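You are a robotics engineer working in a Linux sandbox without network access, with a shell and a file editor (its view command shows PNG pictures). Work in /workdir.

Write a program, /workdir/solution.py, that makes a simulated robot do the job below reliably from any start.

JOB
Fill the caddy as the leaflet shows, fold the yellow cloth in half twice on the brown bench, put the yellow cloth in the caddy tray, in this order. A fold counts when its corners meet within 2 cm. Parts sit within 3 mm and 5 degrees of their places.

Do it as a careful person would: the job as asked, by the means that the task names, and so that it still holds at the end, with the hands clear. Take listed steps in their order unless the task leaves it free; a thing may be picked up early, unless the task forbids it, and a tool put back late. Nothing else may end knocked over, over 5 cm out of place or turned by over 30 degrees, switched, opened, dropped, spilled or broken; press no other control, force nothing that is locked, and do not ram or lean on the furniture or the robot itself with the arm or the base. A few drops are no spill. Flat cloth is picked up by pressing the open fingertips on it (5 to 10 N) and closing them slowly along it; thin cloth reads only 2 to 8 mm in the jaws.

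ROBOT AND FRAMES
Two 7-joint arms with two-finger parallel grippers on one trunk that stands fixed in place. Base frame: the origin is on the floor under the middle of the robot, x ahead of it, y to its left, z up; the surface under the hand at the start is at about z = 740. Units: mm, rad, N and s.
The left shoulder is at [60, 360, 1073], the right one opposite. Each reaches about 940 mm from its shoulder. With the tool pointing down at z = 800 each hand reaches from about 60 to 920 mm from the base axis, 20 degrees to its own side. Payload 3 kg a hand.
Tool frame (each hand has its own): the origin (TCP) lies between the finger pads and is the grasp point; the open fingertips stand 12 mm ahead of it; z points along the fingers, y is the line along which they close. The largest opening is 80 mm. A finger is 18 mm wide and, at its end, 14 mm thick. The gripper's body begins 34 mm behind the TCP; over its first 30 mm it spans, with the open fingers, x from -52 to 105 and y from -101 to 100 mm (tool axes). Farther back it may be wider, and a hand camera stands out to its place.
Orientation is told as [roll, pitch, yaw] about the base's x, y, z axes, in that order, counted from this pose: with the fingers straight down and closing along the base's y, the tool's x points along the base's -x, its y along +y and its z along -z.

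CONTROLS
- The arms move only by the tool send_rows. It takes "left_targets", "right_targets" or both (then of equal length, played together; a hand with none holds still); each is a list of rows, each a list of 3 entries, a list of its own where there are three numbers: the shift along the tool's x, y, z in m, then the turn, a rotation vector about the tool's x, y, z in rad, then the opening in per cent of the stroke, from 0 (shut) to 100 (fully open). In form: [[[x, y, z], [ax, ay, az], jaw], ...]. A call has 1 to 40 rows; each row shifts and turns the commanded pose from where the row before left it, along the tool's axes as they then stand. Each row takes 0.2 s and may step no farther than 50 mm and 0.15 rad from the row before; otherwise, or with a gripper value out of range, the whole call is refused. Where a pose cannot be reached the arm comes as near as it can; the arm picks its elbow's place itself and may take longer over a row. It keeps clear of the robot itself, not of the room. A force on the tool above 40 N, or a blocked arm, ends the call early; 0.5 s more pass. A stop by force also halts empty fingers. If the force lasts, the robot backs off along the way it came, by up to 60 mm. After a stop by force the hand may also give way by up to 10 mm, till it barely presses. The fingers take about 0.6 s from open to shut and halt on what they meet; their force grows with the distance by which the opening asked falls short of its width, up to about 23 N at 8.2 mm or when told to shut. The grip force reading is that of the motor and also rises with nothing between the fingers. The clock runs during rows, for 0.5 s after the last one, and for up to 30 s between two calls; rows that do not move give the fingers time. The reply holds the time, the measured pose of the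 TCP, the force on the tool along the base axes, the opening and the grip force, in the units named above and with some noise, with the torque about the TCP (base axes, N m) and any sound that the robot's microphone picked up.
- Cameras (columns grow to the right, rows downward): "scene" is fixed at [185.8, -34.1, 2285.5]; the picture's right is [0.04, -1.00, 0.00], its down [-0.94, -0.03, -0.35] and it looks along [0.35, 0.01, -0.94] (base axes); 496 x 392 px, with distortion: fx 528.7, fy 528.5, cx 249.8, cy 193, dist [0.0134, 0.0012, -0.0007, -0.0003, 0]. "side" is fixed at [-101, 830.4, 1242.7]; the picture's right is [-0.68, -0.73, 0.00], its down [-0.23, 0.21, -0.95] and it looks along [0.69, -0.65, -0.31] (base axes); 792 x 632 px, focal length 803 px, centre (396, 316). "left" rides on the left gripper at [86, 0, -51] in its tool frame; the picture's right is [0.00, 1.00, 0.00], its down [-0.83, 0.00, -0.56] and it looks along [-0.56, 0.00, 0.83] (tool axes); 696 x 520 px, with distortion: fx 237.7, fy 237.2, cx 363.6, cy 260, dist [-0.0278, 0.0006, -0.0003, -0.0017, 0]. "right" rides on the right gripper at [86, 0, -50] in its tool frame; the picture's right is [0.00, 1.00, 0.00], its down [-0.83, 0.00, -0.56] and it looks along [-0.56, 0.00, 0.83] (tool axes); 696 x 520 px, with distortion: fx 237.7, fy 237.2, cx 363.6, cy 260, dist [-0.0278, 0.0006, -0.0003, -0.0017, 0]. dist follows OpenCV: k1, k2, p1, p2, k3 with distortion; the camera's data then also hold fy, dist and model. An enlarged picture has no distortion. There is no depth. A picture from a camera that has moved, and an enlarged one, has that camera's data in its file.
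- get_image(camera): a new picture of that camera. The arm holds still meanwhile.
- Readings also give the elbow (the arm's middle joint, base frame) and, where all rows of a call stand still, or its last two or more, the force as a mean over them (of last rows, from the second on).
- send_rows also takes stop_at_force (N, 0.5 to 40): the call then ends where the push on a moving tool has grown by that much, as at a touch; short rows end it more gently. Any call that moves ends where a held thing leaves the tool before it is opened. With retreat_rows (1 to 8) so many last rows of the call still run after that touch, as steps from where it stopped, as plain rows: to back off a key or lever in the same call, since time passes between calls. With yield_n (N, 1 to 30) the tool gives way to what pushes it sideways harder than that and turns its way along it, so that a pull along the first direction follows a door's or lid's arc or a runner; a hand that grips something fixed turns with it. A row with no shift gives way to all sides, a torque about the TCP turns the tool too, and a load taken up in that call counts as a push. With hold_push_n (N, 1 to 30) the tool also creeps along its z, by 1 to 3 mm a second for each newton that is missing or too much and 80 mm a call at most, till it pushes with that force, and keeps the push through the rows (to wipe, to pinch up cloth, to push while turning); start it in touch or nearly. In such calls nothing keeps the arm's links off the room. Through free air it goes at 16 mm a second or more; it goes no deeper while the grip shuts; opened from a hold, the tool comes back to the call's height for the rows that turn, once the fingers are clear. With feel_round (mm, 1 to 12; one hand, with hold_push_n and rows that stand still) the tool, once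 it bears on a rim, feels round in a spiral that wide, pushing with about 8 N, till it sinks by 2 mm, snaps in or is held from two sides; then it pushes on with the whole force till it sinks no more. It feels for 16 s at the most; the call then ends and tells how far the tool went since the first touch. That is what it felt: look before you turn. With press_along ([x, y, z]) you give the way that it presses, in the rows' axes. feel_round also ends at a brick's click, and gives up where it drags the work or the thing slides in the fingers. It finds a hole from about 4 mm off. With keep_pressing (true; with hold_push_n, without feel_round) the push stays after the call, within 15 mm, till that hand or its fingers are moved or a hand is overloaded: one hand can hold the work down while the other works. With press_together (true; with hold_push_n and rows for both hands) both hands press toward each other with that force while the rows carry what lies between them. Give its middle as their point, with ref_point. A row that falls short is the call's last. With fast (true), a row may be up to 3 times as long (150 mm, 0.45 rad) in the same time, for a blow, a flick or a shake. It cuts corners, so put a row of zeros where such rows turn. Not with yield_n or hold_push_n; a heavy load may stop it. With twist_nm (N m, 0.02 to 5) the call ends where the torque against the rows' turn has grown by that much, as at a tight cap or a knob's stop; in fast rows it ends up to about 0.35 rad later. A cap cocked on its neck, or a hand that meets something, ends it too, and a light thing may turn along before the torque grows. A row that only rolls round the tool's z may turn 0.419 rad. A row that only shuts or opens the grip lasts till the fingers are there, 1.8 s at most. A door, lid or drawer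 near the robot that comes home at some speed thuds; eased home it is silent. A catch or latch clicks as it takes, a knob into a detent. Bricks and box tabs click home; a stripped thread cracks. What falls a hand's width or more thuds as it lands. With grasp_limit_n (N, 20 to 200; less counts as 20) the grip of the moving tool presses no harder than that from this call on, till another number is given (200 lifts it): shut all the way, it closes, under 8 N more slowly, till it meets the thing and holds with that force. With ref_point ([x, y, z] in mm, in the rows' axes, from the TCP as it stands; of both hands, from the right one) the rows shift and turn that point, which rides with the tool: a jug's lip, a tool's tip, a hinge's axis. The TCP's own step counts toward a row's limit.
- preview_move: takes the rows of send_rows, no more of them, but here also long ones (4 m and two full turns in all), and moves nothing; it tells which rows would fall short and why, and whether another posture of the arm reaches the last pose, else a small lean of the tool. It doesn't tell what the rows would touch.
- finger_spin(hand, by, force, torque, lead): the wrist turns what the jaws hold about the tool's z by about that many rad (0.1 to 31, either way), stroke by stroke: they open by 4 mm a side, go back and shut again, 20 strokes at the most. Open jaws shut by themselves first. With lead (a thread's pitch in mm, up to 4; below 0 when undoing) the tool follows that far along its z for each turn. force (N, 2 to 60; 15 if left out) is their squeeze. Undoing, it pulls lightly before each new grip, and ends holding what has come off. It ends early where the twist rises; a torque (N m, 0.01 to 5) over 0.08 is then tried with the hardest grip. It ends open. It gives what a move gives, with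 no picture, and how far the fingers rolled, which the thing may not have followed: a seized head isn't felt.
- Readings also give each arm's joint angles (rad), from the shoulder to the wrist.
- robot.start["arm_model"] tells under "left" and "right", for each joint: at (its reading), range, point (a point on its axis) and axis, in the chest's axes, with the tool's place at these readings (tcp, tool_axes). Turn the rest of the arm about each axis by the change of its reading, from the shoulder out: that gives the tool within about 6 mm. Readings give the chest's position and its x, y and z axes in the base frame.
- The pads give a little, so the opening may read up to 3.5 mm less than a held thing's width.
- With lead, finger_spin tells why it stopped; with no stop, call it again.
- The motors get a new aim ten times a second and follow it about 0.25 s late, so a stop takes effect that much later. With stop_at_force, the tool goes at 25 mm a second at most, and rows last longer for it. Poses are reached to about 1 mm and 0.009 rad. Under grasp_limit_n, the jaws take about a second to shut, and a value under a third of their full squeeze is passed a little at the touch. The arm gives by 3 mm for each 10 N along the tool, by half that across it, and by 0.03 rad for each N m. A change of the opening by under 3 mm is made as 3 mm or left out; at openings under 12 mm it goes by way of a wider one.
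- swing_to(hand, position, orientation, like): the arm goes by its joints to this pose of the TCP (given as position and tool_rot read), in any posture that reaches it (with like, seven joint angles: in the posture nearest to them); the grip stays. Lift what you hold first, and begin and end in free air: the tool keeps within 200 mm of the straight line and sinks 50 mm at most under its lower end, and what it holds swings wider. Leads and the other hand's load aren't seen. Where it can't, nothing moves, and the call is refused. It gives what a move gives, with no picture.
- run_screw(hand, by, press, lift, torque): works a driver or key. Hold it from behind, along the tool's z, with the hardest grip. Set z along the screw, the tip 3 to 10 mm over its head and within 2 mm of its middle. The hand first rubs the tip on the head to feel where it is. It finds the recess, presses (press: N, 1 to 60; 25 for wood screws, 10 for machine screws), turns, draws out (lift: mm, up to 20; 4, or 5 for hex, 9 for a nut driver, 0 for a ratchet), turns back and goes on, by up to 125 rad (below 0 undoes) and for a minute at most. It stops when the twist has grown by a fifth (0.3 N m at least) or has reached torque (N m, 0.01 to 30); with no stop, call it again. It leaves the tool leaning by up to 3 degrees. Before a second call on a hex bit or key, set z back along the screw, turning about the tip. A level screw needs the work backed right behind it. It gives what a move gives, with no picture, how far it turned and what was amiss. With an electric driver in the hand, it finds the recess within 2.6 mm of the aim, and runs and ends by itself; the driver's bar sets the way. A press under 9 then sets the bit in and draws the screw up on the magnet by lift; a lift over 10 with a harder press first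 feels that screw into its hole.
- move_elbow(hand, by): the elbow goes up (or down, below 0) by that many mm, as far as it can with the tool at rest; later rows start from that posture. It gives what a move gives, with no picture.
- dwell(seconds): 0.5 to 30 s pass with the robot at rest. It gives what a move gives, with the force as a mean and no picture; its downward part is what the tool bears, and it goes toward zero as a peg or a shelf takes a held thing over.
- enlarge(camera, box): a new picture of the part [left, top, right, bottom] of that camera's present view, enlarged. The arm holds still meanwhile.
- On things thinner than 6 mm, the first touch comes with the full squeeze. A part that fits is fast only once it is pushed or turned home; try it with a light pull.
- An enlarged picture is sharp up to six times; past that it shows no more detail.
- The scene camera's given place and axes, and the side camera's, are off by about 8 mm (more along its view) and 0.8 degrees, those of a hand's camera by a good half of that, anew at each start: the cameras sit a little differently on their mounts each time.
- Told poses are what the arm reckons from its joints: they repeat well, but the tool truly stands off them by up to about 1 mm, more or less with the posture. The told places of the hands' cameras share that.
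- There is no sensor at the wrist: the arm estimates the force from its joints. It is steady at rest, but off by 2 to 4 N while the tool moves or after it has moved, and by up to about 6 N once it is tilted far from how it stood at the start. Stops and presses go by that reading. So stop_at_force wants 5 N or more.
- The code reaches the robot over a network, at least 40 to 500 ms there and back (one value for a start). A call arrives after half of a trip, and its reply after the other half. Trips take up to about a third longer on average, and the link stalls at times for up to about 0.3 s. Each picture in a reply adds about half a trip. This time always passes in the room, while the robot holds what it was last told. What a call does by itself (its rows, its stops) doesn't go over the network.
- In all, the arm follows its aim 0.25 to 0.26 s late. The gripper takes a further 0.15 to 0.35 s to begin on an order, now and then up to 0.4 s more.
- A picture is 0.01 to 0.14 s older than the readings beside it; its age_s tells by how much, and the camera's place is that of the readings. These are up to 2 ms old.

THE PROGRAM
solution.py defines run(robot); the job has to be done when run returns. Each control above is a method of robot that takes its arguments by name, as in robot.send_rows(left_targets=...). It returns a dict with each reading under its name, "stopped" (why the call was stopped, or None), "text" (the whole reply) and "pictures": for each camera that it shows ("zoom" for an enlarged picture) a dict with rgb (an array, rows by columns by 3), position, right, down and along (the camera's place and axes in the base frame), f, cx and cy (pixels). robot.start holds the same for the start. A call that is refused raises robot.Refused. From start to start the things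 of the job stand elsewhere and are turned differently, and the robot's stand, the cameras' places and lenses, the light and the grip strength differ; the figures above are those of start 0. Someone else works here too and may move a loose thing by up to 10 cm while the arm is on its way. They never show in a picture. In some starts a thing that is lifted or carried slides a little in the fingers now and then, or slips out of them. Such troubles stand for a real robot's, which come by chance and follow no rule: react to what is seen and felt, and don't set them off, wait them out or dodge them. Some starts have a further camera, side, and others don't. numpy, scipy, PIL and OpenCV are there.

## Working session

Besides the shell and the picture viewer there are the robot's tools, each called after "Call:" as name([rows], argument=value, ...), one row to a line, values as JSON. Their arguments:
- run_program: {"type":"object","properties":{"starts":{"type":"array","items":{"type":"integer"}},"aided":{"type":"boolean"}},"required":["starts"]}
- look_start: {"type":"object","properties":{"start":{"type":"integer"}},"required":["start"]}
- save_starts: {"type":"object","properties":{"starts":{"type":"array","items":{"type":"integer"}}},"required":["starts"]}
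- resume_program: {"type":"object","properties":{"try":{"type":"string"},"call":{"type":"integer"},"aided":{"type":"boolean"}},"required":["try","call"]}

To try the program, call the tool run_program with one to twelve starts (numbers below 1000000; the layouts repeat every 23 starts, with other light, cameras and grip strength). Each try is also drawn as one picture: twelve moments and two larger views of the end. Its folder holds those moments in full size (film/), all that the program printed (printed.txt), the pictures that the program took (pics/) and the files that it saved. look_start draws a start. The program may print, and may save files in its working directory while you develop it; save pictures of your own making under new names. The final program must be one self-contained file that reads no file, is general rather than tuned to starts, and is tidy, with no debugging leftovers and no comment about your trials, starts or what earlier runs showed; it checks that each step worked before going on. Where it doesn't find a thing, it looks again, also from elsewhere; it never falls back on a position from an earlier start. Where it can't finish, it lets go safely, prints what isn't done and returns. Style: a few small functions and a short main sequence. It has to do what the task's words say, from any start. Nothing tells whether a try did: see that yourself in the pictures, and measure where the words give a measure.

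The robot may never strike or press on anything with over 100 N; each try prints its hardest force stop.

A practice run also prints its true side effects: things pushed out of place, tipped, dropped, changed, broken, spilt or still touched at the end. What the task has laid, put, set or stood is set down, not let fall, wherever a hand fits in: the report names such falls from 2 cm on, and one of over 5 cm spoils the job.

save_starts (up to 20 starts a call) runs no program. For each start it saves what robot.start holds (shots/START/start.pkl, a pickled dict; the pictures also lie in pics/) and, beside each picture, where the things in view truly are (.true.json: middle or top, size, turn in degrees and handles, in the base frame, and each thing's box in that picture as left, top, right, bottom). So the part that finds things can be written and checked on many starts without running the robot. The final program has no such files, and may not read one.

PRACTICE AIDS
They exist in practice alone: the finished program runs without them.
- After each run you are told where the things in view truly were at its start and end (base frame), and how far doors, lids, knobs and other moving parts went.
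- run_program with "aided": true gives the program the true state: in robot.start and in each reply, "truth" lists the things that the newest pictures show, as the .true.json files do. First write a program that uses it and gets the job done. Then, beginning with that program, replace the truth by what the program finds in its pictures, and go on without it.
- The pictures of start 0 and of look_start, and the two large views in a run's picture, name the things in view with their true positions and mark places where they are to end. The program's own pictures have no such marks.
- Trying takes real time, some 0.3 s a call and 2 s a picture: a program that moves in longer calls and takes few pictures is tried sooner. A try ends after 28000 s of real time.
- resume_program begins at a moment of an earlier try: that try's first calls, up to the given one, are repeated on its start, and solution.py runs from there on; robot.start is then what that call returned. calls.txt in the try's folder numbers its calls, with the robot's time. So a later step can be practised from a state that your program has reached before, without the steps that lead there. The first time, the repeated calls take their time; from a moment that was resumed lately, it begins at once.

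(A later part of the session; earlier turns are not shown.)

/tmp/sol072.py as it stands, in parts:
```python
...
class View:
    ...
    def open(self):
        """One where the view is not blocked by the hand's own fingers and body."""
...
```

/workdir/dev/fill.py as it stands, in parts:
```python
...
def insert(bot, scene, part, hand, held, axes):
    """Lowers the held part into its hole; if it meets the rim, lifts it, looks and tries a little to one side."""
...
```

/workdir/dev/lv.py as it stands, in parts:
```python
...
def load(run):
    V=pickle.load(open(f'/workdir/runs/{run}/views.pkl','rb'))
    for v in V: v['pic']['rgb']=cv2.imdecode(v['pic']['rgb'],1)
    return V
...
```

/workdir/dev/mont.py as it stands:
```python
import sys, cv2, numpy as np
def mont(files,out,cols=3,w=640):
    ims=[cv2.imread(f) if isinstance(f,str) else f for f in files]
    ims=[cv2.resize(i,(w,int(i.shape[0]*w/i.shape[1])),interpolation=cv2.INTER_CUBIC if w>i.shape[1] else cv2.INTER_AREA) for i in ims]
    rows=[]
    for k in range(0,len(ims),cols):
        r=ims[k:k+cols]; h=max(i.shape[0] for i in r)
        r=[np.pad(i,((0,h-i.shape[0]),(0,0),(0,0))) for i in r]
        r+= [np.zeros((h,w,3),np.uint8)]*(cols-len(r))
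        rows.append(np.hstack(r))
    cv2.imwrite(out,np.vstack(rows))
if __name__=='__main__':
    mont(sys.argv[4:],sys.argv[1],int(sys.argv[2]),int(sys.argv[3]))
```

Call:
run_program(starts=[127,128,129,130,131,132,133,134,135,136,137,138])

```text
start 127: the program ran to its end; ended at 1211 s after 638 calls; force stops 0; side effects: none; picture: runs/081_start127/film.png
truly, at the start (base frame, mm): door oil bottle middle [580.0, 206.0, 790.0], turned 114.0 degrees; round wax brush middle [639.0, 213.0, 800.0], turned -95.0 degrees; touch-up pen middle [682.0, 278.0, 796.0], turned -63.0 degrees; small wax tin middle [747.0, 190.0, 761.0], turned 97.0 degrees; filler stick middle [826.0, 346.0, 779.0], turned -176.0 degrees; lock graphite puffer middle [822.0, 208.0, 788.0], turned 142.0 degrees; yellow cloth middle [805.0, 23.0, 763.0], its own corners [[746.0, 23.0, 741.0], [790.0, -97.0, 741.0], [774.0, 9.0, 805.0], [857.0, 162.0, 741.0]], 22% lying open; brown bench top [871.0, -50.0, 740.0], turned -90.0 degrees; caddy tray top [790.0, -370.0, 748.0], turned -90.0 degrees; plywood caddy middle [730.0, -370.0, 762.0], turned -90.0 degrees
truly, at the end (base frame, mm): door oil bottle middle [653.0, -330.0, 798.0], turned 50.0 degrees; round wax brush middle [655.0, -410.0, 808.0], turned -84.0 degrees; touch-up pen middle [654.0, -473.0, 804.0], turned -50.0 degrees; small wax tin middle [595.0, -286.0, 769.0], turned 64.0 degrees; filler stick middle [592.0, -376.0, 787.0], turned 122.0 degrees; lock graphite puffer middle [591.0, -455.0, 796.0], turned 120.0 degrees; yellow cloth middle [778.0, -377.0, 752.0], its own corners [[709.0, -453.0, 755.0], [711.0, -456.0, 753.0], [710.0, -455.0, 751.0], [710.0, -457.0, 749.0]], 27%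 lying open; brown bench top [871.0, -50.0, 740.0], turned -90.0 degrees; caddy tray top [790.0, -370.0, 748.0], turned -90.0 degrees; plywood caddy middle [730.0, -370.0, 762.0], turned -90.0 degrees
Trying again: the right hand did not get there: stopped in row 23 (right hand): the held thing left the tool; the commanded pose is now the measured one
Trying again: the right hand did not get there: stopped in row 4 (right hand): the held thing left the tool; the commanded pose is now the measured one
Trying again: the right hand did not get there: stopped in row 30 (right hand): the held thing left the tool; the commanded pose is now the measured one
Trying again: the right hand did not get there: stopped in row 32 (right hand): the held thing left the tool; the commanded pose is now the measured one
Trying again: the right hand did not get there: stopped in row 5 (right hand): the held thing left the tool; the commanded pose is now the measured one
Trying again: the left hand did not get there: stopped in row 22 (left hand): the held thing left the tool; the commanded pose is now the measured one

start 128: the program ran to its end; ended at 772 s after 370 calls; force stops 0; side effects: none; picture: runs/081_start128/film.png
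truly, at the start (base frame, mm): door oil bottle middle [816.0, 440.0, 790.0], turned 172.0 degrees; round wax brush middle [861.0, 507.0, 800.0], turned -51.0 degrees; touch-up pen middle [744.0, 390.0, 796.0], turned -126.0 degrees; small wax tin middle [565.0, 453.0, 761.0], turned -119.0 degrees; filler stick middle [720.0, 521.0, 779.0], turned 25.0 degrees; lock graphite puffer middle [674.0, 582.0, 788.0], turned -133.0 degrees; yellow cloth middle [722.0, 199.0, 766.0], its own corners [[676.0, 191.0, 747.0], [703.0, 76.0, 741.0], [670.0, 160.0, 741.0], [735.0, 334.0, 741.0]], 18% lying open; brown bench top [871.0, 150.0, 740.0], turned -90.0 degrees; caddy tray top [790.0, -170.0, 748.0], turned -90.0 degrees; plywood caddy middle [730.0, -170.0, 762.0], turned -90.0 degrees
truly, at the end (base frame, mm): door oil bottle middle [654.0, -129.0, 798.0], turned 136.0 degrees; round wax brush middle [655.0, -210.0, 808.0], turned -116.0 degrees; touch-up pen middle [655.0, -272.0, 804.0], turned -126.0 degrees; small wax tin middle [596.0, -86.0, 769.0], turned -170.0 degrees; filler stick middle [593.0, -175.0, 787.0], turned -54.0 degrees; lock graphite puffer middle [591.0, -255.0, 796.0], turned 162.0 degrees; yellow cloth middle [778.0, -176.0, 752.0], its own corners [[709.0, -250.0, 760.0], [710.0, -256.0, 752.0], [713.0, -256.0, 751.0], [712.0, -256.0, 749.0]], 27% lying open; brown bench top [871.0, 150.0, 740.0], turned -90.0 degrees; caddy tray top [790.0, -170.0, 748.0], turned -90.0 degrees
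Trying again: the pinch did not take

start 129: the program ran to its end; ended at 1011 s after 514 calls; force stops 0; side effects: none; picture: runs/081_start129/film.png
truly, at the start (base frame, mm): door oil bottle middle [688.0, 123.0, 790.0], turned -47.0 degrees; round wax brush middle [815.0, 254.0, 800.0], turned -75.0 degrees; touch-up pen middle [625.0, 250.0, 796.0], turned -126.0 degrees; small wax tin middle [649.0, 433.0, 761.0], turned -164.0 degrees; filler stick middle [744.0, 196.0, 779.0], turned 146.0 degrees; lock graphite puffer middle [947.0, 333.0, 788.0], turned 168.0 degrees; yellow cloth middle [810.0, -1.0, 763.0], its own corners [[760.0, 15.0, 741.0], [781.0, -98.0, 741.0], [766.0, -9.0, 788.0], [823.0, 125.0, 741.0]], 20% lying open; brown bench top [871.0, -50.0, 740.0], turned -90.0 degrees; caddy tray top [790.0, -370.0, 748.0], turned -90.0 degrees; plywood caddy middle [730.0, -370.0, 762.0], turned -90.0 degrees
truly, at the end (base frame, mm): door oil bottle middle [654.0, -331.0, 798.0], turned -82.0 degrees; round wax brush middle [655.0, -411.0, 808.0], turned -71.0 degrees; touch-up pen middle [655.0, -473.0, 804.0], turned -104.0 degrees; small wax tin middle [596.0, -285.0, 769.0], turned 136.0 degrees; filler stick middle [591.0, -375.0, 787.0], turned 116.0 degrees; lock graphite puffer middle [592.0, -456.0, 796.0], turned 139.0 degrees; yellow cloth middle [773.0, -370.0, 755.0], its own corners [[715.0, -454.0, 754.0], [711.0, -449.0, 754.0], [712.0, -449.0, 749.0], [714.0, -455.0, 752.0]], 25% lying open; brown bench top [871.0, -50.0, 740.0], turned -90.0 degrees; caddy tray top [790.0, -370.0, 748.0], turned -90.0 degrees; plywood caddy middle [730.0, -370.0, 762.0], turned -90.0 degrees
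Trying again: the left hand did not get there: stopped in row 34 (left hand): the held thing left the tool; the commanded pose is now the measured one

start 130: the program ran to its end; ended at 731 s after 345 calls; force stops 0; side effects: none; picture: runs/081_start130/film.png
truly, at the start (base frame, mm): door oil bottle middle [751.0, 535.0, 790.0], turned -33.0 degrees; round wax brush middle [701.0, 457.0, 800.0], turned -58.0 degrees; touch-up pen middle [832.0, 325.0, 796.0], turned -97.0 degrees; small wax tin middle [835.0, 401.0, 761.0], turned -174.0 degrees; filler stick middle [702.0, 299.0, 779.0], turned 119.0 degrees; lock graphite puffer middle [603.0, 422.0, 788.0], turned -23.0 degrees; yellow cloth middle [792.0, 101.0, 762.0], its own corners [[739.0, 96.0, 747.0], [760.0, -27.0, 741.0], [739.0, 74.0, 778.0], [770.0, 215.0, 741.0]], 22% lying open; brown bench top [871.0, 50.0, 740.0], turned -90.0 degrees; caddy tray top [790.0, -270.0, 748.0], turned -90.0 degrees; plywood caddy middle [730.0, -270.0, 762.0], turned -90.0 degrees
truly, at the end (base frame, mm): door oil bottle middle [653.0, -230.0, 798.0], turned -106.0 degrees; round wax brush middle [656.0, -310.0, 808.0], turned -73.0 degrees; touch-up pen middle [656.0, -372.0, 804.0], turned -88.0 degrees; small wax tin middle [596.0, -186.0, 769.0], turned 136.0 degrees; filler stick middle [592.0, -276.0, 787.0], turned 124.0 degrees; lock graphite puffer middle [591.0, -356.0, 796.0], turned -72.0 degrees; yellow cloth middle [776.0, -273.0, 755.0], its own corners [[708.0, -353.0, 752.0], [710.0, -344.0, 754.0], [708.0, -351.0, 749.0], [710.0, -351.0, 750.0]], 25% lying open; brown bench top [871.0, 50.0, 740.0], turned -90.0 degrees; caddy tray top [790.0, -270.0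, 748.0], turned -90.0 degrees

start 131: the program ran to its end; ended at 632 s after 364 calls; force stops 0; side effects: none; picture: runs/081_start131/film.png
truly, at the start (base frame, mm): door oil bottle middle [628.0, 163.0, 790.0], turned -49.0 degrees; round wax brush middle [688.0, 315.0, 800.0], turned -87.0 degrees; touch-up pen middle [577.0, 240.0, 796.0], turned -128.0 degrees; small wax tin middle [674.0, 444.0, 761.0], turned -62.0 degrees; filler stick middle [834.0, 347.0, 779.0], turned -80.0 degrees; lock graphite puffer middle [887.0, 232.0, 788.0], turned -124.0 degrees; yellow cloth middle [695.0, 4.0, 761.0], its own corners [[649.0, 16.0, 741.0], [654.0, -103.0, 745.0], [647.0, 14.0, 781.0], [762.0, 127.0, 741.0]], 22% lying open; brown bench top [871.0, -50.0, 740.0], turned -90.0 degrees; caddy tray top [790.0, -370.0, 748.0], turned -90.0 degrees; plywood caddy middle [730.0, -370.0, 762.0], turned -90.0 degrees
truly, at the end (base frame, mm): door oil bottle middle [654.0, -330.0, 798.0], turned -139.0 degrees; round wax brush middle [654.0, -409.0, 808.0], turned -111.0 degrees; touch-up pen middle [655.0, -474.0, 804.0], turned -98.0 degrees; small wax tin middle [595.0, -285.0, 769.0], turned -120.0 degrees; filler stick middle [592.0, -375.0, 787.0], turned -125.0 degrees; lock graphite puffer middle [591.0, -455.0, 796.0], turned -142.0 degrees; yellow cloth middle [786.0, -375.0, 752.0], its own corners [[712.0, -452.0, 751.0], [712.0, -450.0, 752.0], [714.0, -447.0, 754.0], [715.0, -451.0, 749.0]], 26% lying open; brown bench top [871.0, -50.0, 740.0], turned -90.0 degrees; caddy tray top [790.0, -370.0, 748.0], turned -90.0 degrees; plywood caddy middle [730.0, -370.0, 762.0], turned -90.0 degrees
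Trying again: the wax brush has been moved

start 132: the program ran to its end; ended at 1153 s after 589 calls; force stops 2, the hardest at 40 N; side effects: none; picture: runs/081_start132/film.png
truly, at the start (base frame, mm): door oil bottle middle [656.0, 343.0, 790.0], turned 177.0 degrees; round wax brush middle [775.0, 303.0, 800.0], turned -95.0 degrees; touch-up pen middle [831.0, 265.0, 796.0], turned -99.0 degrees; small wax tin middle [605.0, 482.0, 761.0], turned -32.0 degrees; filler stick middle [658.0, 190.0, 779.0], turned 37.0 degrees; lock graphite puffer middle [755.0, 371.0, 788.0], turned 153.0 degrees; yellow cloth middle [718.0, 74.0, 764.0], its own corners [[668.0, 64.0, 741.0], [692.0, -48.0, 741.0], [684.0, 62.0, 806.0], [768.0, 203.0, 741.0]], 20% lying open; brown bench top [871.0, 50.0, 740.0], turned -90.0 degrees; caddy tray top [790.0, -270.0, 748.0], turned -90.0 degrees; plywood caddy middle [730.0, -270.0, 762.0], turned -90.0 degrees
truly, at the end (base frame, mm): door oil bottle middle [655.0, -231.0, 798.0], turned 133.0 degrees; round wax brush middle [658.0, -311.0, 808.0], turned -94.0 degrees; touch-up pen middle [657.0, -373.0, 804.0], turned -90.0 degrees; small wax tin middle [598.0, -186.0, 769.0], turned -91.0 degrees; filler stick middle [594.0, -275.0, 787.0], turned 4.0 degrees; lock graphite puffer middle [593.0, -355.0, 796.0], turned 109.0 degrees; yellow cloth middle [779.0, -281.0, 752.0], its own corners [[710.0, -358.0, 754.0], [711.0, -358.0, 749.0], [709.0, -358.0, 751.0], [709.0, -359.0, 752.0]], 26% lying open; brown bench top [871.0, 50.0, 740.0], turned -90.0 degrees; caddy tray top [792.0, -271.0, 748.0], turned -90.0 degrees
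Trying again: the cloth has been moved
Trying again: the cloth has been moved
Trying again: the cloth has been moved
Trying again: the cloth has been moved
Trying again: the cloth has been moved
Trying again: the cloth has been moved
Trying again: the pinch did not take
Trying again: the cloth has been moved

start 133: the program ran to its end; ended at 587 s after 324 calls; force stops 0; side effects: none; picture: runs/081_start133/film.png
truly, at the start (base frame, mm): door oil bottle middle [765.0, 155.0, 790.0], turned -111.0 degrees; round wax brush middle [778.0, 39.0, 800.0], turned -121.0 degrees; touch-up pen middle [684.0, -129.0, 796.0], turned -83.0 degrees; small wax tin middle [774.0, -84.0, 761.0], turned -4.0 degrees; filler stick middle [615.0, -69.0, 779.0], turned 54.0 degrees; lock graphite puffer middle [854.0, 17.0, 788.0], turned 108.0 degrees; yellow cloth middle [747.0, -298.0, 766.0], its own corners [[696.0, -299.0, 743.0], [745.0, -418.0, 741.0], [705.0, -345.0, 800.0], [769.0, -152.0, 741.0]], 20% lying open; brown bench top [871.0, -350.0, 740.0], turned -90.0 degrees; caddy tray top [790.0, -670.0, 748.0], turned -90.0 degrees; plywood caddy middle [730.0, -670.0, 762.0], turned -90.0 degrees
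truly, at the end (base frame, mm): door oil bottle middle [653.0, -630.0, 798.0], turned 169.0 degrees; round wax brush middle [655.0, -710.0, 808.0], turned 159.0 degrees; touch-up pen middle [655.0, -773.0, 804.0], turned -157.0 degrees; small wax tin middle [595.0, -585.0, 769.0], turned -48.0 degrees; filler stick middle [592.0, -675.0, 787.0], turned 26.0 degrees; lock graphite puffer middle [591.0, -755.0, 796.0], turned 93.0 degrees; yellow cloth middle [774.0, -678.0, 756.0], its own corners [[707.0, -750.0, 753.0], [712.0, -757.0, 754.0], [711.0, -756.0, 750.0], [713.0, -756.0, 749.0]], 24% lying open; brown bench top [871.0, -350.0, 740.0], turned -90.0 degrees; caddy tray top [790.0, -670.0, 748.0], turned -90.0 degrees; plywood caddy middle [730.0, -670.0, 762.0], turned -90.0 degrees

start 134: the program ran to its end; ended at 875 s after 432 calls; force stops 0; side effects: none; picture: runs/081_start134/film.png
truly, at the start (base frame, mm): door oil bottle middle [831.0, 237.0, 790.0], turned 115.0 degrees; round wax brush middle [792.0, 361.0, 800.0], turned -80.0 degrees; touch-up pen middle [709.0, 292.0, 796.0], turned -56.0 degrees; small wax tin middle [873.0, 365.0, 761.0], turned -159.0 degrees; filler stick middle [622.0, 168.0, 779.0], turned 96.0 degrees; lock graphite puffer middle [725.0, 355.0, 788.0], turned 108.0 degrees; yellow cloth middle [811.0, 60.0, 761.0], its own corners [[758.0, 71.0, 741.0], [786.0, -53.0, 741.0], [802.0, 21.0, 790.0], [858.0, 211.0, 741.0]], 27% lying open; brown bench top [871.0, 0.0, 740.0], turned -90.0 degrees; caddy tray top [790.0, -320.0, 748.0], turned -90.0 degrees; plywood caddy middle [730.0, -320.0, 762.0], turned -90.0 degrees
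truly, at the end (base frame, mm): door oil bottle middle [653.0, -281.0, 798.0], turned 48.0 degrees; round wax brush middle [655.0, -361.0, 808.0], turned -94.0 degrees; touch-up pen middle [654.0, -424.0, 804.0], turned -80.0 degrees; small wax tin middle [595.0, -236.0, 769.0], turned -177.0 degrees; filler stick middle [593.0, -324.0, 787.0], turned 56.0 degrees; lock graphite puffer middle [591.0, -405.0, 796.0], turned 70.0 degrees; yellow cloth middle [777.0, -322.0, 754.0], its own corners [[713.0, -403.0, 752.0], [712.0, -403.0, 751.0], [713.0, -399.0, 749.0], [711.0, -396.0, 758.0]], 26% lying open; brown bench top [871.0, 0.0, 740.0], turned -90.0 degrees; caddy tray top [790.0, -320.0, 748.0], turned -90.0 degrees; plywood caddy middle [730.0, -320.0, 762.0], turned -90.0 degrees

start 135: the program ran to its end; ended at 933 s after 406 calls; force stops 0; side effects: none; picture: runs/081_start135/film.png
truly, at the start (base frame, mm): door oil bottle middle [668.0, 224.0, 790.0], turned 37.0 degrees; round wax brush middle [819.0, 240.0, 800.0], turned -74.0 degrees; touch-up pen middle [620.0, 95.0, 796.0], turned -89.0 degrees; small wax tin middle [778.0, 328.0, 761.0], turned -58.0 degrees; filler stick middle [557.0, 246.0, 779.0], turned 5.0 degrees; lock graphite puffer middle [918.0, 139.0, 788.0], turned 166.0 degrees; yellow cloth middle [776.0, -45.0, 765.0], its own corners [[730.0, -50.0, 741.0], [805.0, -153.0, 741.0], [735.0, -80.0, 798.0], [777.0, 100.0, 755.0]], 22% lying open; brown bench top [871.0, -150.0, 740.0], turned -90.0 degrees; caddy tray top [790.0, -470.0, 748.0], turned -90.0 degrees; plywood caddy middle [730.0, -470.0, 762.0], turned -90.0 degrees
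truly, at the end (base frame, mm): door oil bottle middle [653.0, -430.0, 798.0], turned -14.0 degrees; round wax brush middle [656.0, -509.0, 808.0], turned 178.0 degrees; touch-up pen middle [655.0, -574.0, 804.0], turned -178.0 degrees; small wax tin middle [595.0, -385.0, 769.0], turned -143.0 degrees; filler stick middle [593.0, -475.0, 787.0], turned -48.0 degrees; lock graphite puffer middle [592.0, -556.0, 796.0], turned 144.0 degrees; yellow cloth middle [777.0, -472.0, 754.0], its own corners [[712.0, -553.0, 749.0], [719.0, -557.0, 750.0], [711.0, -551.0, 752.0], [710.0, -547.0, 754.0]], 26% lying open; brown bench top [871.0, -150.0, 740.0], turned -90.0 degrees; caddy tray top [790.0, -470.0, 748.0], turned -90.0 degrees; plywood caddy middle [730.0, -470.0, 762.0], turned -90.0 degrees
Trying again: the cloth slipped out
Trying again: the pinch did not take

start 136: the program ran to its end; ended at 955 s after 586 calls; force stops 0; side effects: none; picture: runs/081_start136/film.png
truly, at the start (base frame, mm): door oil bottle middle [630.0, 335.0, 790.0], turned -153.0 degrees; round wax brush middle [889.0, 409.0, 800.0], turned -55.0 degrees; touch-up pen middle [598.0, 237.0, 796.0], turned -53.0 degrees; small wax tin middle [633.0, 455.0, 761.0], turned 56.0 degrees; filler stick middle [829.0, 499.0, 779.0], turned -72.0 degrees; lock graphite puffer middle [577.0, 182.0, 788.0], turned -62.0 degrees; yellow cloth middle [762.0, 162.0, 765.0], its own corners [[719.0, 179.0, 741.0], [722.0, 49.0, 741.0], [711.0, 163.0, 803.0], [842.0, 286.0, 749.0]], 21% lying open; brown bench top [871.0, 50.0, 740.0], turned -90.0 degrees; caddy tray top [790.0, -270.0, 748.0], turned -90.0 degrees; plywood caddy middle [730.0, -270.0, 762.0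], turned -90.0 degrees
truly, at the end (base frame, mm): door oil bottle middle [654.0, -230.0, 798.0], turned -146.0 degrees; round wax brush middle [655.0, -311.0, 808.0], turned 33.0 degrees; touch-up pen middle [655.0, -374.0, 804.0], turned 18.0 degrees; small wax tin middle [595.0, -185.0, 769.0], turned 3.0 degrees; filler stick middle [593.0, -275.0, 787.0], turned -82.0 degrees; lock graphite puffer middle [592.0, -355.0, 796.0], turned -37.0 degrees; yellow cloth middle [776.0, -276.0, 754.0], its own corners [[710.0, -356.0, 752.0], [712.0, -356.0, 751.0], [711.0, -353.0, 749.0], [711.0, -354.0, 754.0]], 26% lying open; brown bench top [871.0, 50.0, 740.0], turned -90.0 degrees; caddy tray top [790.0, -270.0, 748.0], turned -90.0 degrees
Trying again: the left hand did not get there: stopped in row 16 (left hand): the held thing left the tool; the commanded pose is now the measured one
Trying again: the right hand did not get there: stopped in row 20 (right hand): the held thing left the tool; the commanded pose is now the measured one
Trying again: the left hand did not get there: stopped in row 7 (left hand): the held thing left the tool; the commanded pose is now the measured one
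Trying again: the left hand did not get there: stopped in row 9 (left hand): the held thing left the tool; the commanded pose is now the measured one
Trying again: the right hand did not get there: stopped in row 10 (right hand): the held thing left the tool; the commanded pose is now the measured one
Trying again: the right hand did not get there: stopped in row 5 (right hand): the held thing left the tool; the commanded pose is now the measured one

start 137: the program ran to its end; ended at 779 s after 422 calls; force stops 0; side effects: none; picture: runs/081_start137/film.png
truly, at the start (base frame, mm): door oil bottle middle [857.0, 321.0, 790.0], turned 163.0 degrees; round wax brush middle [669.0, 414.0, 800.0], turned -70.0 degrees; touch-up pen middle [728.0, 329.0, 796.0], turned -118.0 degrees; small wax tin middle [724.0, 541.0, 761.0], turned 94.0 degrees; filler stick middle [576.0, 241.0, 779.0], turned 106.0 degrees; lock graphite puffer middle [794.0, 526.0, 788.0], turned -88.0 degrees; yellow cloth middle [773.0, 58.0, 766.0], its own corners [[725.0, 68.0, 741.0], [738.0, -61.0, 741.0], [714.0, 34.0, 775.0], [806.0, 196.0, 741.0]], 21% lying open; brown bench top [871.0, 50.0, 740.0], turned -90.0 degrees; caddy tray top [790.0, -270.0, 748.0], turned -90.0 degrees; plywood caddy middle [730.0, -270.0, 762.0], turned -90.0 degrees
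truly, at the end (base frame, mm): door oil bottle middle [653.0, -230.0, 798.0], turned 91.0 degrees; round wax brush middle [655.0, -311.0, 808.0], turned -66.0 degrees; touch-up pen middle [655.0, -372.0, 804.0], turned -110.0 degrees; small wax tin middle [595.0, -185.0, 769.0], turned 41.0 degrees; filler stick middle [592.0, -275.0, 787.0], turned 79.0 degrees; lock graphite puffer middle [592.0, -355.0, 796.0], turned -144.0 degrees; yellow cloth middle [770.0, -272.0, 756.0], its own corners [[707.0, -351.0, 752.0], [703.0, -345.0, 759.0], [707.0, -348.0, 749.0], [709.0, -348.0, 751.0]], 26% lying open; brown bench top [871.0, 50.0, 740.0], turned -90.0 degrees; caddy tray top [790.0, -270.0, 748.0], turned -90.0 degrees
Trying again: the left hand did not get there: stopped in row 5 (left hand): the held thing left the tool; the commanded pose is now the measured one
Trying again: the left hand did not get there: stopped in row 33 (left hand): the held thing left the tool; the commanded pose is now the measured one
Trying again: the right hand did not get there: stopped in row 9 (right hand): the held thing left the tool; the commanded pose is now the measured one

start 138: the program ran to its end; ended at 707 s after 415 calls; force stops 0; side effects: none; picture: runs/081_start138/film.png
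truly, at the start (base frame, mm): door oil bottle middle [622.0, 206.0, 790.0], turned 21.0 degrees; round wax brush middle [636.0, 292.0, 800.0], turned -100.0 degrees; touch-up pen middle [712.0, 299.0, 796.0], turned -69.0 degrees; small wax tin middle [884.0, 330.0, 761.0], turned 20.0 degrees; filler stick middle [683.0, 347.0, 779.0], turned 173.0 degrees; lock graphite puffer middle [798.0, 406.0, 788.0], turned -1.0 degrees; yellow cloth middle [791.0, 4.0, 765.0], its own corners [[752.0, -11.0, 741.0], [830.0, -107.0, 746.0], [752.0, -44.0, 779.0], [753.0, 143.0, 741.0]], 20% lying open; brown bench top [871.0, 0.0, 740.0], turned -90.0 degrees; caddy tray top [790.0, -320.0, 748.0], turned -90.0 degrees; plywood caddy middle [730.0, -320.0, 762.0], turned -90.0 degrees
truly, at the end (base frame, mm): door oil bottle middle [654.0, -280.0, 798.0], turned -16.0 degrees; round wax brush middle [655.0, -360.0, 808.0], turned -109.0 degrees; touch-up pen middle [656.0, -424.0, 804.0], turned -24.0 degrees; small wax tin middle [596.0, -235.0, 769.0], turned 21.0 degrees; filler stick middle [592.0, -324.0, 787.0], turned 121.0 degrees; lock graphite puffer middle [591.0, -405.0, 796.0], turned -42.0 degrees; yellow cloth middle [780.0, -325.0, 754.0], its own corners [[715.0, -407.0, 752.0], [718.0, -403.0, 754.0], [713.0, -406.0, 749.0], [721.0, -408.0, 750.0]], 26% lying open; brown bench top [871.0, 0.0, 740.0], turned -90.0 degrees; caddy tray top [790.0, -320.0, 748.0], turned -90.0 degrees; plywood caddy middle [730.0, -320.0, 762.0], turned -90.0 degrees
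Trying again: the left hand did not get there: stopped in row 36 (left hand): the held thing left the tool; the commanded pose is now the measured one
Trying again: the right hand did not get there: stopped in row 4 (right hand): the held thing left the tool; the commanded pose is now the measured one
```

```bash
cd /workdir; ls runs/081_start132 runs/081_start132/film; cat > dev/v1.py <<'E'
import sys,glob,cv2,os
sys.path.insert(0,'/workdir/dev')
from mont import mont
import json,numpy as np
ims=[]
for r in sorted(glob.glob(f'/workdir/runs/{sys.argv[1]}_*')):
    best=None
    for f in sorted(glob.glob(r+'/pics/*_zoom.json')):
        p=json.load(open(f))
        if abs(p['position'][2]-1051)<40 and p['along'][0]<-0.5 and p['position'][0]>800: best=f
    if best:
        im=cv2.imread(best[:-4]+'png'); cv2.putText(im,r.split('/')[-1],(5,22),0,.8,(0,0,255),2); ims.append(im)
mont(ims,'/workdir/dev/m.png',4,440)
E
python dev/v1.py 081
```

```text
runs/081_start132:
calls.txt
film
film.png
pics
printed.txt
solution.py

runs/081_start132/film:
00_0s.png
01_40s.png
02_81s.png
03_125s.png
04_180s.png
05_262s.png
06_374s.png
07_519s.png
08_719s.png
09_851s.png
10_1001s.png
11_1153s.png
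```

View /workdir/dev/m.png

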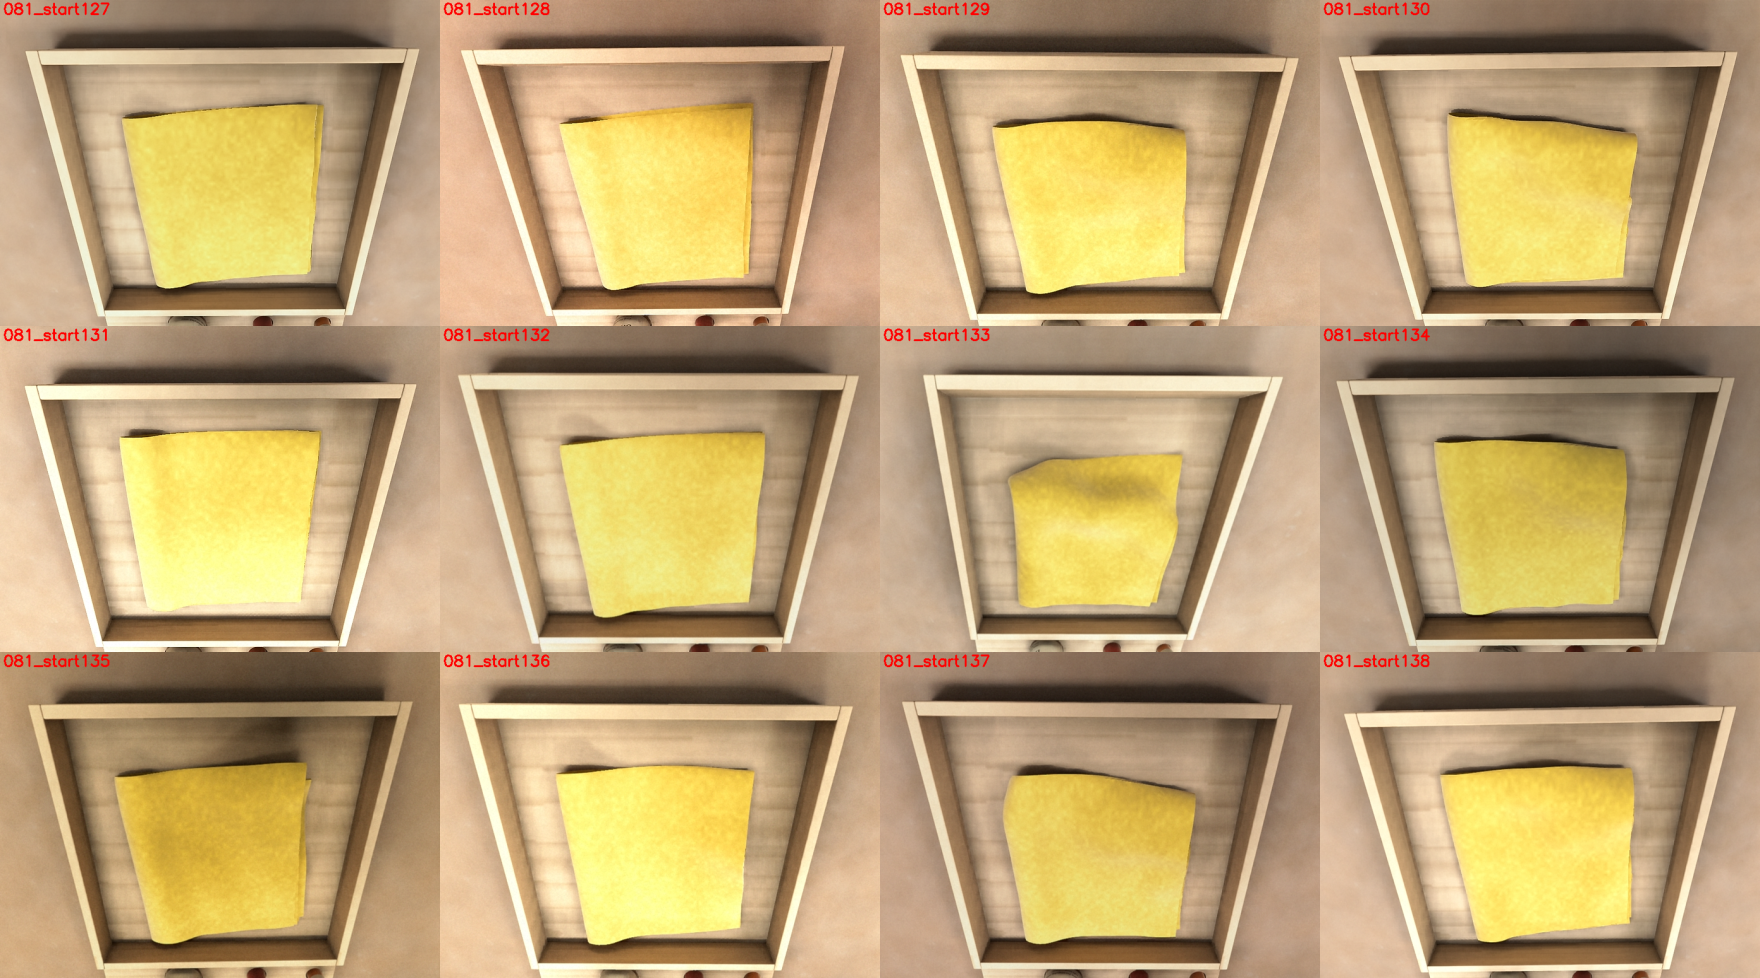

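View /workdir/runs/081_start132/film.png

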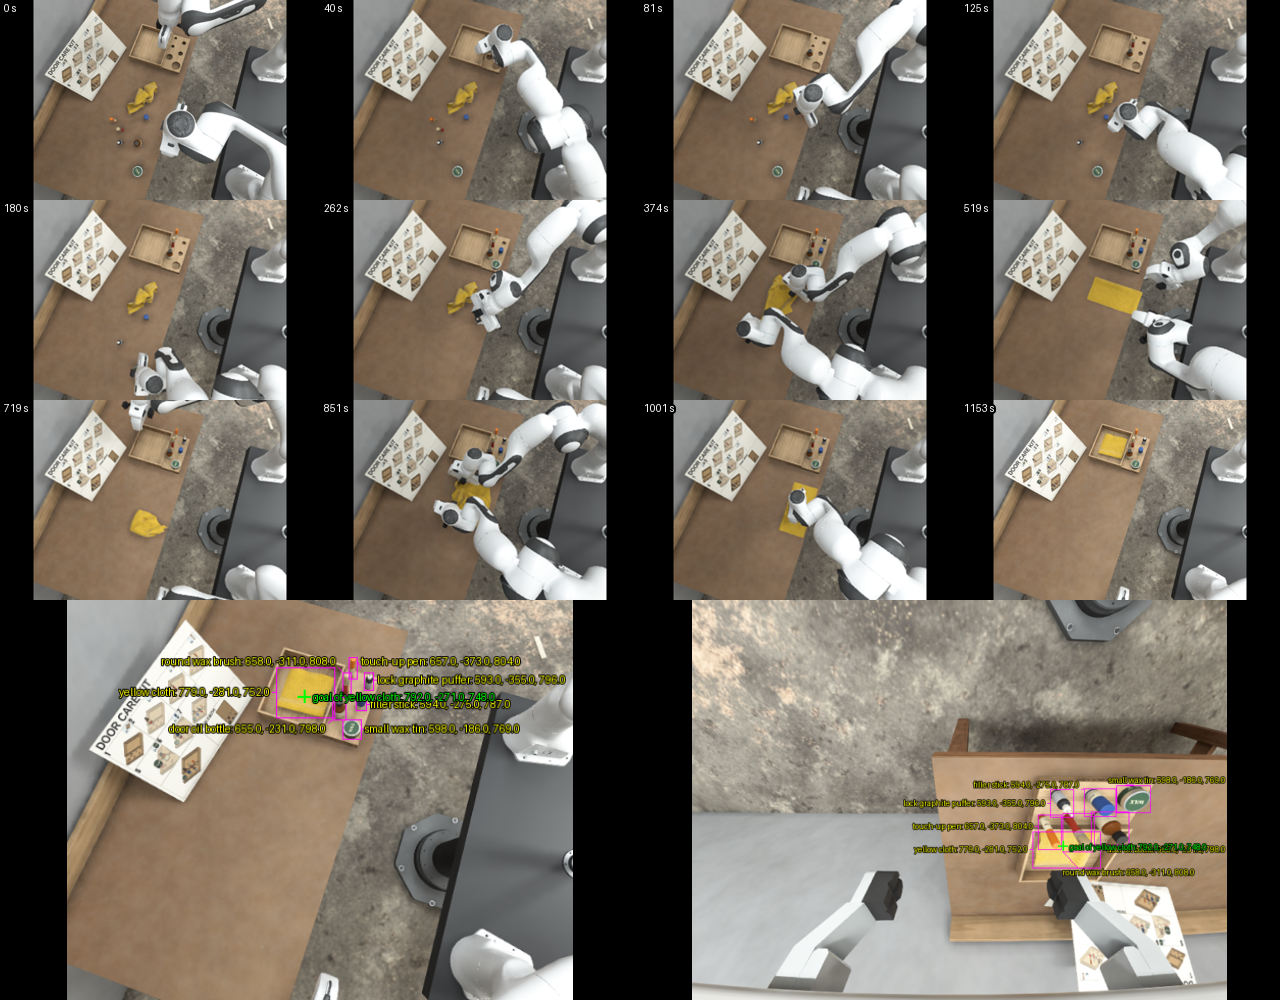

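```bash
cd /workdir; cat dev/pv.py; grep -n -i "stop" runs/081_start132/calls.txt | head; ls runs/081_start132/pics | grep png | wc -l; ls runs/081_start132/pics | grep png | awk -F_ '$1>180' | tr '\n' ' '; awk '$1>=270 && $1<=460' runs/081_start132/calls.txt | awk '{printf "%s:%s:%s ", $1,$2,substr($4,1,4)}'
```

```text
"""montage of a clean run's pictures: pv.py cols width run:calls"""
import sys,glob,cv2,json,numpy as np
sys.path.insert(0,'/workdir/dev')
from mont import mont
def pic(run,c):
    f=glob.glob(f'/workdir/runs/{run}/pics/{int(c):03d}_*.png')[0]
    p=json.load(open(f[:-3]+'json')); p['rgb']=cv2.imread(f)[...,::-1].copy(); return p
if __name__=='__main__':
    ims=[]
    for a in sys.argv[3:]:
        run,cs=a.split(':')
        for c in cs.split(','):
            im=pic(run,c)['rgb'][...,::-1].copy(); cv2.putText(im,f"{run.split('_')[1]} c{c}",(5,22),0,.8,(0,0,255),2); ims.append(im)
    mont(ims,'/workdir/dev/m.png',int(sys.argv[1]),int(sys.argv[2]))
172
182_right.png 186_left.png 188_zoom.png 190_zoom.png 195_zoom.png 206_right.png 208_zoom.png 210_zoom.png 216_zoom.png 217_right.png 224_right.png 229_left.png 230_zoom.png 233_left.png 246_left.png 248_left.png 249_right.png 253_left.png 254_zoom.png 257_left.png 269_left.png 272_left.png 273_right.png 276_left.png 277_zoom.png 279_left.png 286_left.png 287_zoom.png 290_right.png 302_left.png 303_right.png 312_left.png 313_zoom.png 315_left.png 322_left.png 323_zoom.png 325_left.png 330_left.png 331_zoom.png 335_right.png 346_left.png 347_right.png 355_left.png 356_zoom.png 358_zoom.png 360_left.png 365_left.png 366_zoom.png 370_right.png 382_zoom.png 384_zoom.png 387_right.png 395_right.png 398_zoom.png 401_right.png 403_zoom.png 406_right.png 408_zoom.png 411_right.png 413_zoom.png 416_right.png 419_zoom.png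 422_right.png 424_zoom.png 427_right.png 429_zoom.png 440_right.png 443_zoom.png 446_right.png 448_zoom.png 452_left.png 453_zoom.png 456_left.png 464_left.png 466_left.png 467_zoom.png 470_left.png 483_left.png 485_left.png 486_right.png 489_left.png 490_zoom.png 495_left.png 507_left.png 509_left.png 510_right.png 513_left.png 514_zoom.png 517_left.png 529_left.png 531_left.png 532_right.png 535_left.png 536_zoom.png 538_left.png 544_left.png 545_zoom.png 548_right.png 560_left.png 561_right.png 569_left.png 570_zoom.png 572_left.png 579_left.png 580_zoom.png 582_left.png 587_left.png 588_zoom.png 591_right.png 603_left.png 604_right.png 612_left.png 613_zoom.png 615_zoom.png 617_left.png 622_left.png 623_zoom.png 626_right.png 638_zoom.png 640_zoom.png 270:476.6:swin 271:480.4:send 272:480.5:get_ 273:480.8:enla 274:482.7:send 275:482.8:get_ 276:484.7:send 277:493.3:send 278:495.2:send 279:496.4:send 280:499.8:send 281:499.9:get_ 282:500.2:enla 283:502.1:send 284:502.2:get_ 285:504.1:send 286:508.5:send 287:509.7:send 288:511.7:send 289:511.8:get_ 290:512.1:enla 291:515.7:swin 292:519.4:swin 293:519.5:get_ 294:519.7:prev 295:521.5:send 296:523.1:send 297:524.5:send 298:526.8:send 299:528.2:send 300:530.4:send 301:535.8:send 302:540.8:send 303:543.6:send 304:543.7:get_ 305:544.1:get_ 306:549.1:send 307:550.5:send 308:552.1:send 309:553.7:send 310:559.5:send 311:563.4:send 312:563.5:get_ 313:563.7:enla 314:565.8:send 315:566.0:enla 316:568.0:send 317:568.1:get_ 318:570.0:send 319:574.4:send 320:575.6:send 321:577.6:send 322:577.9:get_ 323:578.1:enla 324:581.7:send 325:585.2:swin 326:585.3:get_ 327:585.5:prev 328:587.3:send 329:588.9:send 330:590.4:send 331:592.6:send 332:599.2:send 333:606.0:send 334:607.4:send 335:611.8:send 336:613.5:send 337:613.5:enla 338:616.6:send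 339:616.8:enla 340:617.0:prev 341:618.7:send 342:618.8:get_ 343:620.7:send 344:624.7:send 345:626.1:send 346:627.3:send 347:635.8:send 348:637.5:send 349:639.5:send 350:639.7:get_ 351:644.6:send 352:644.7:enla 353:645.0:prev 354:649.0:send 355:649.1:get_ 356:653.4:send 357:653.5:enla 358:653.8:prev 359:658.0:send 360:658.1:get_ 361:662.4:send 362:662.5:enla 363:662.8:prev 364:666.8:send 365:667.0:get_ 366:671.2:send 367:671.4:enla 368:671.7:prev 369:675.7:send 370:675.8:get_ 371:680.1:send 372:680.2:enla 373:680.4:prev 374:683.0:send 375:683.1:get_ 376:686.0:send 377:686.1:enla 378:686.4:prev 379:690.6:send 380:690.7:get_ 381:695.0:send 382:695.1:enla 383:695.5:prev 384:699.5:send 385:701.4:send 386:703.6:send 387:706.0:send 388:707.2:send 389:708.0:send 390:710.3:send 391:712.3:send 392:714.3:send 393:714.5:get_ 394:719.0:send 395:719.0:enla 396:719.3:prev 397:721.7:send 398:721.8:get_ 399:724.7:send 400:724.8:enla 401:730.9:send 402:735.6:swin 403:738.9:send 404:739.0:get_ 405:739.2:enla 406:739.5:prev 407:742.1:send 408:742.2:get_ 409:744.1:send 410:752.7:send 411:753.9:send 412:762.1:send 413:763.5:send 414:765.5:send 415:765.6:get_ 416:768.3:send 417:768.4:get_ 418:768.6:enla 419:769.0:prev 420:773.7:send 421:773.8:get_ 422:775.5:send 423:780.0:send 424:785.8:send 425:787.5:send 426:790.9:send 427:793.2:send 428:795.8:send 429:800.8:send 430:802.0:send 431:803.4:send 432:805.5:send 433:805.6:get_ 434:812.0:send 435:812.1:get_ 436:812.2:get_ 437:816.2:send 438:818.5:send 439:818.6:get_ 440:818.9:enla 441:819.2:prev 442:819.3:prev 443:819.5:prev 444:823.7:send 445:823.8:get_ 446:825.7:send 447:830.9:send 448:832.1:send 449:836.3:send 450:837.9:send 451:840.5:send 452:845.5:send 453:851.3:send 454:852.5:send 455:854.6:send 456:854.7:get_ 457:861.5:send 458:861.6:get_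 459:861.8:get_ 460:866.2:send 
```

```bash
cd /workdir; python dev/pv.py 4 440 081_start132:366,382,384,387,395,398,401,403,406,427,429,440,443,446,448,452; cat runs/081_start132/printed.txt
```

```text
Trying again: the cloth has been moved
Trying again: the cloth has been moved
Trying again: the cloth has been moved
Trying again: the cloth has been moved
Trying again: the cloth has been moved
Trying again: the cloth has been moved
Trying again: the pinch did not take
Trying again: the cloth has been moved
```

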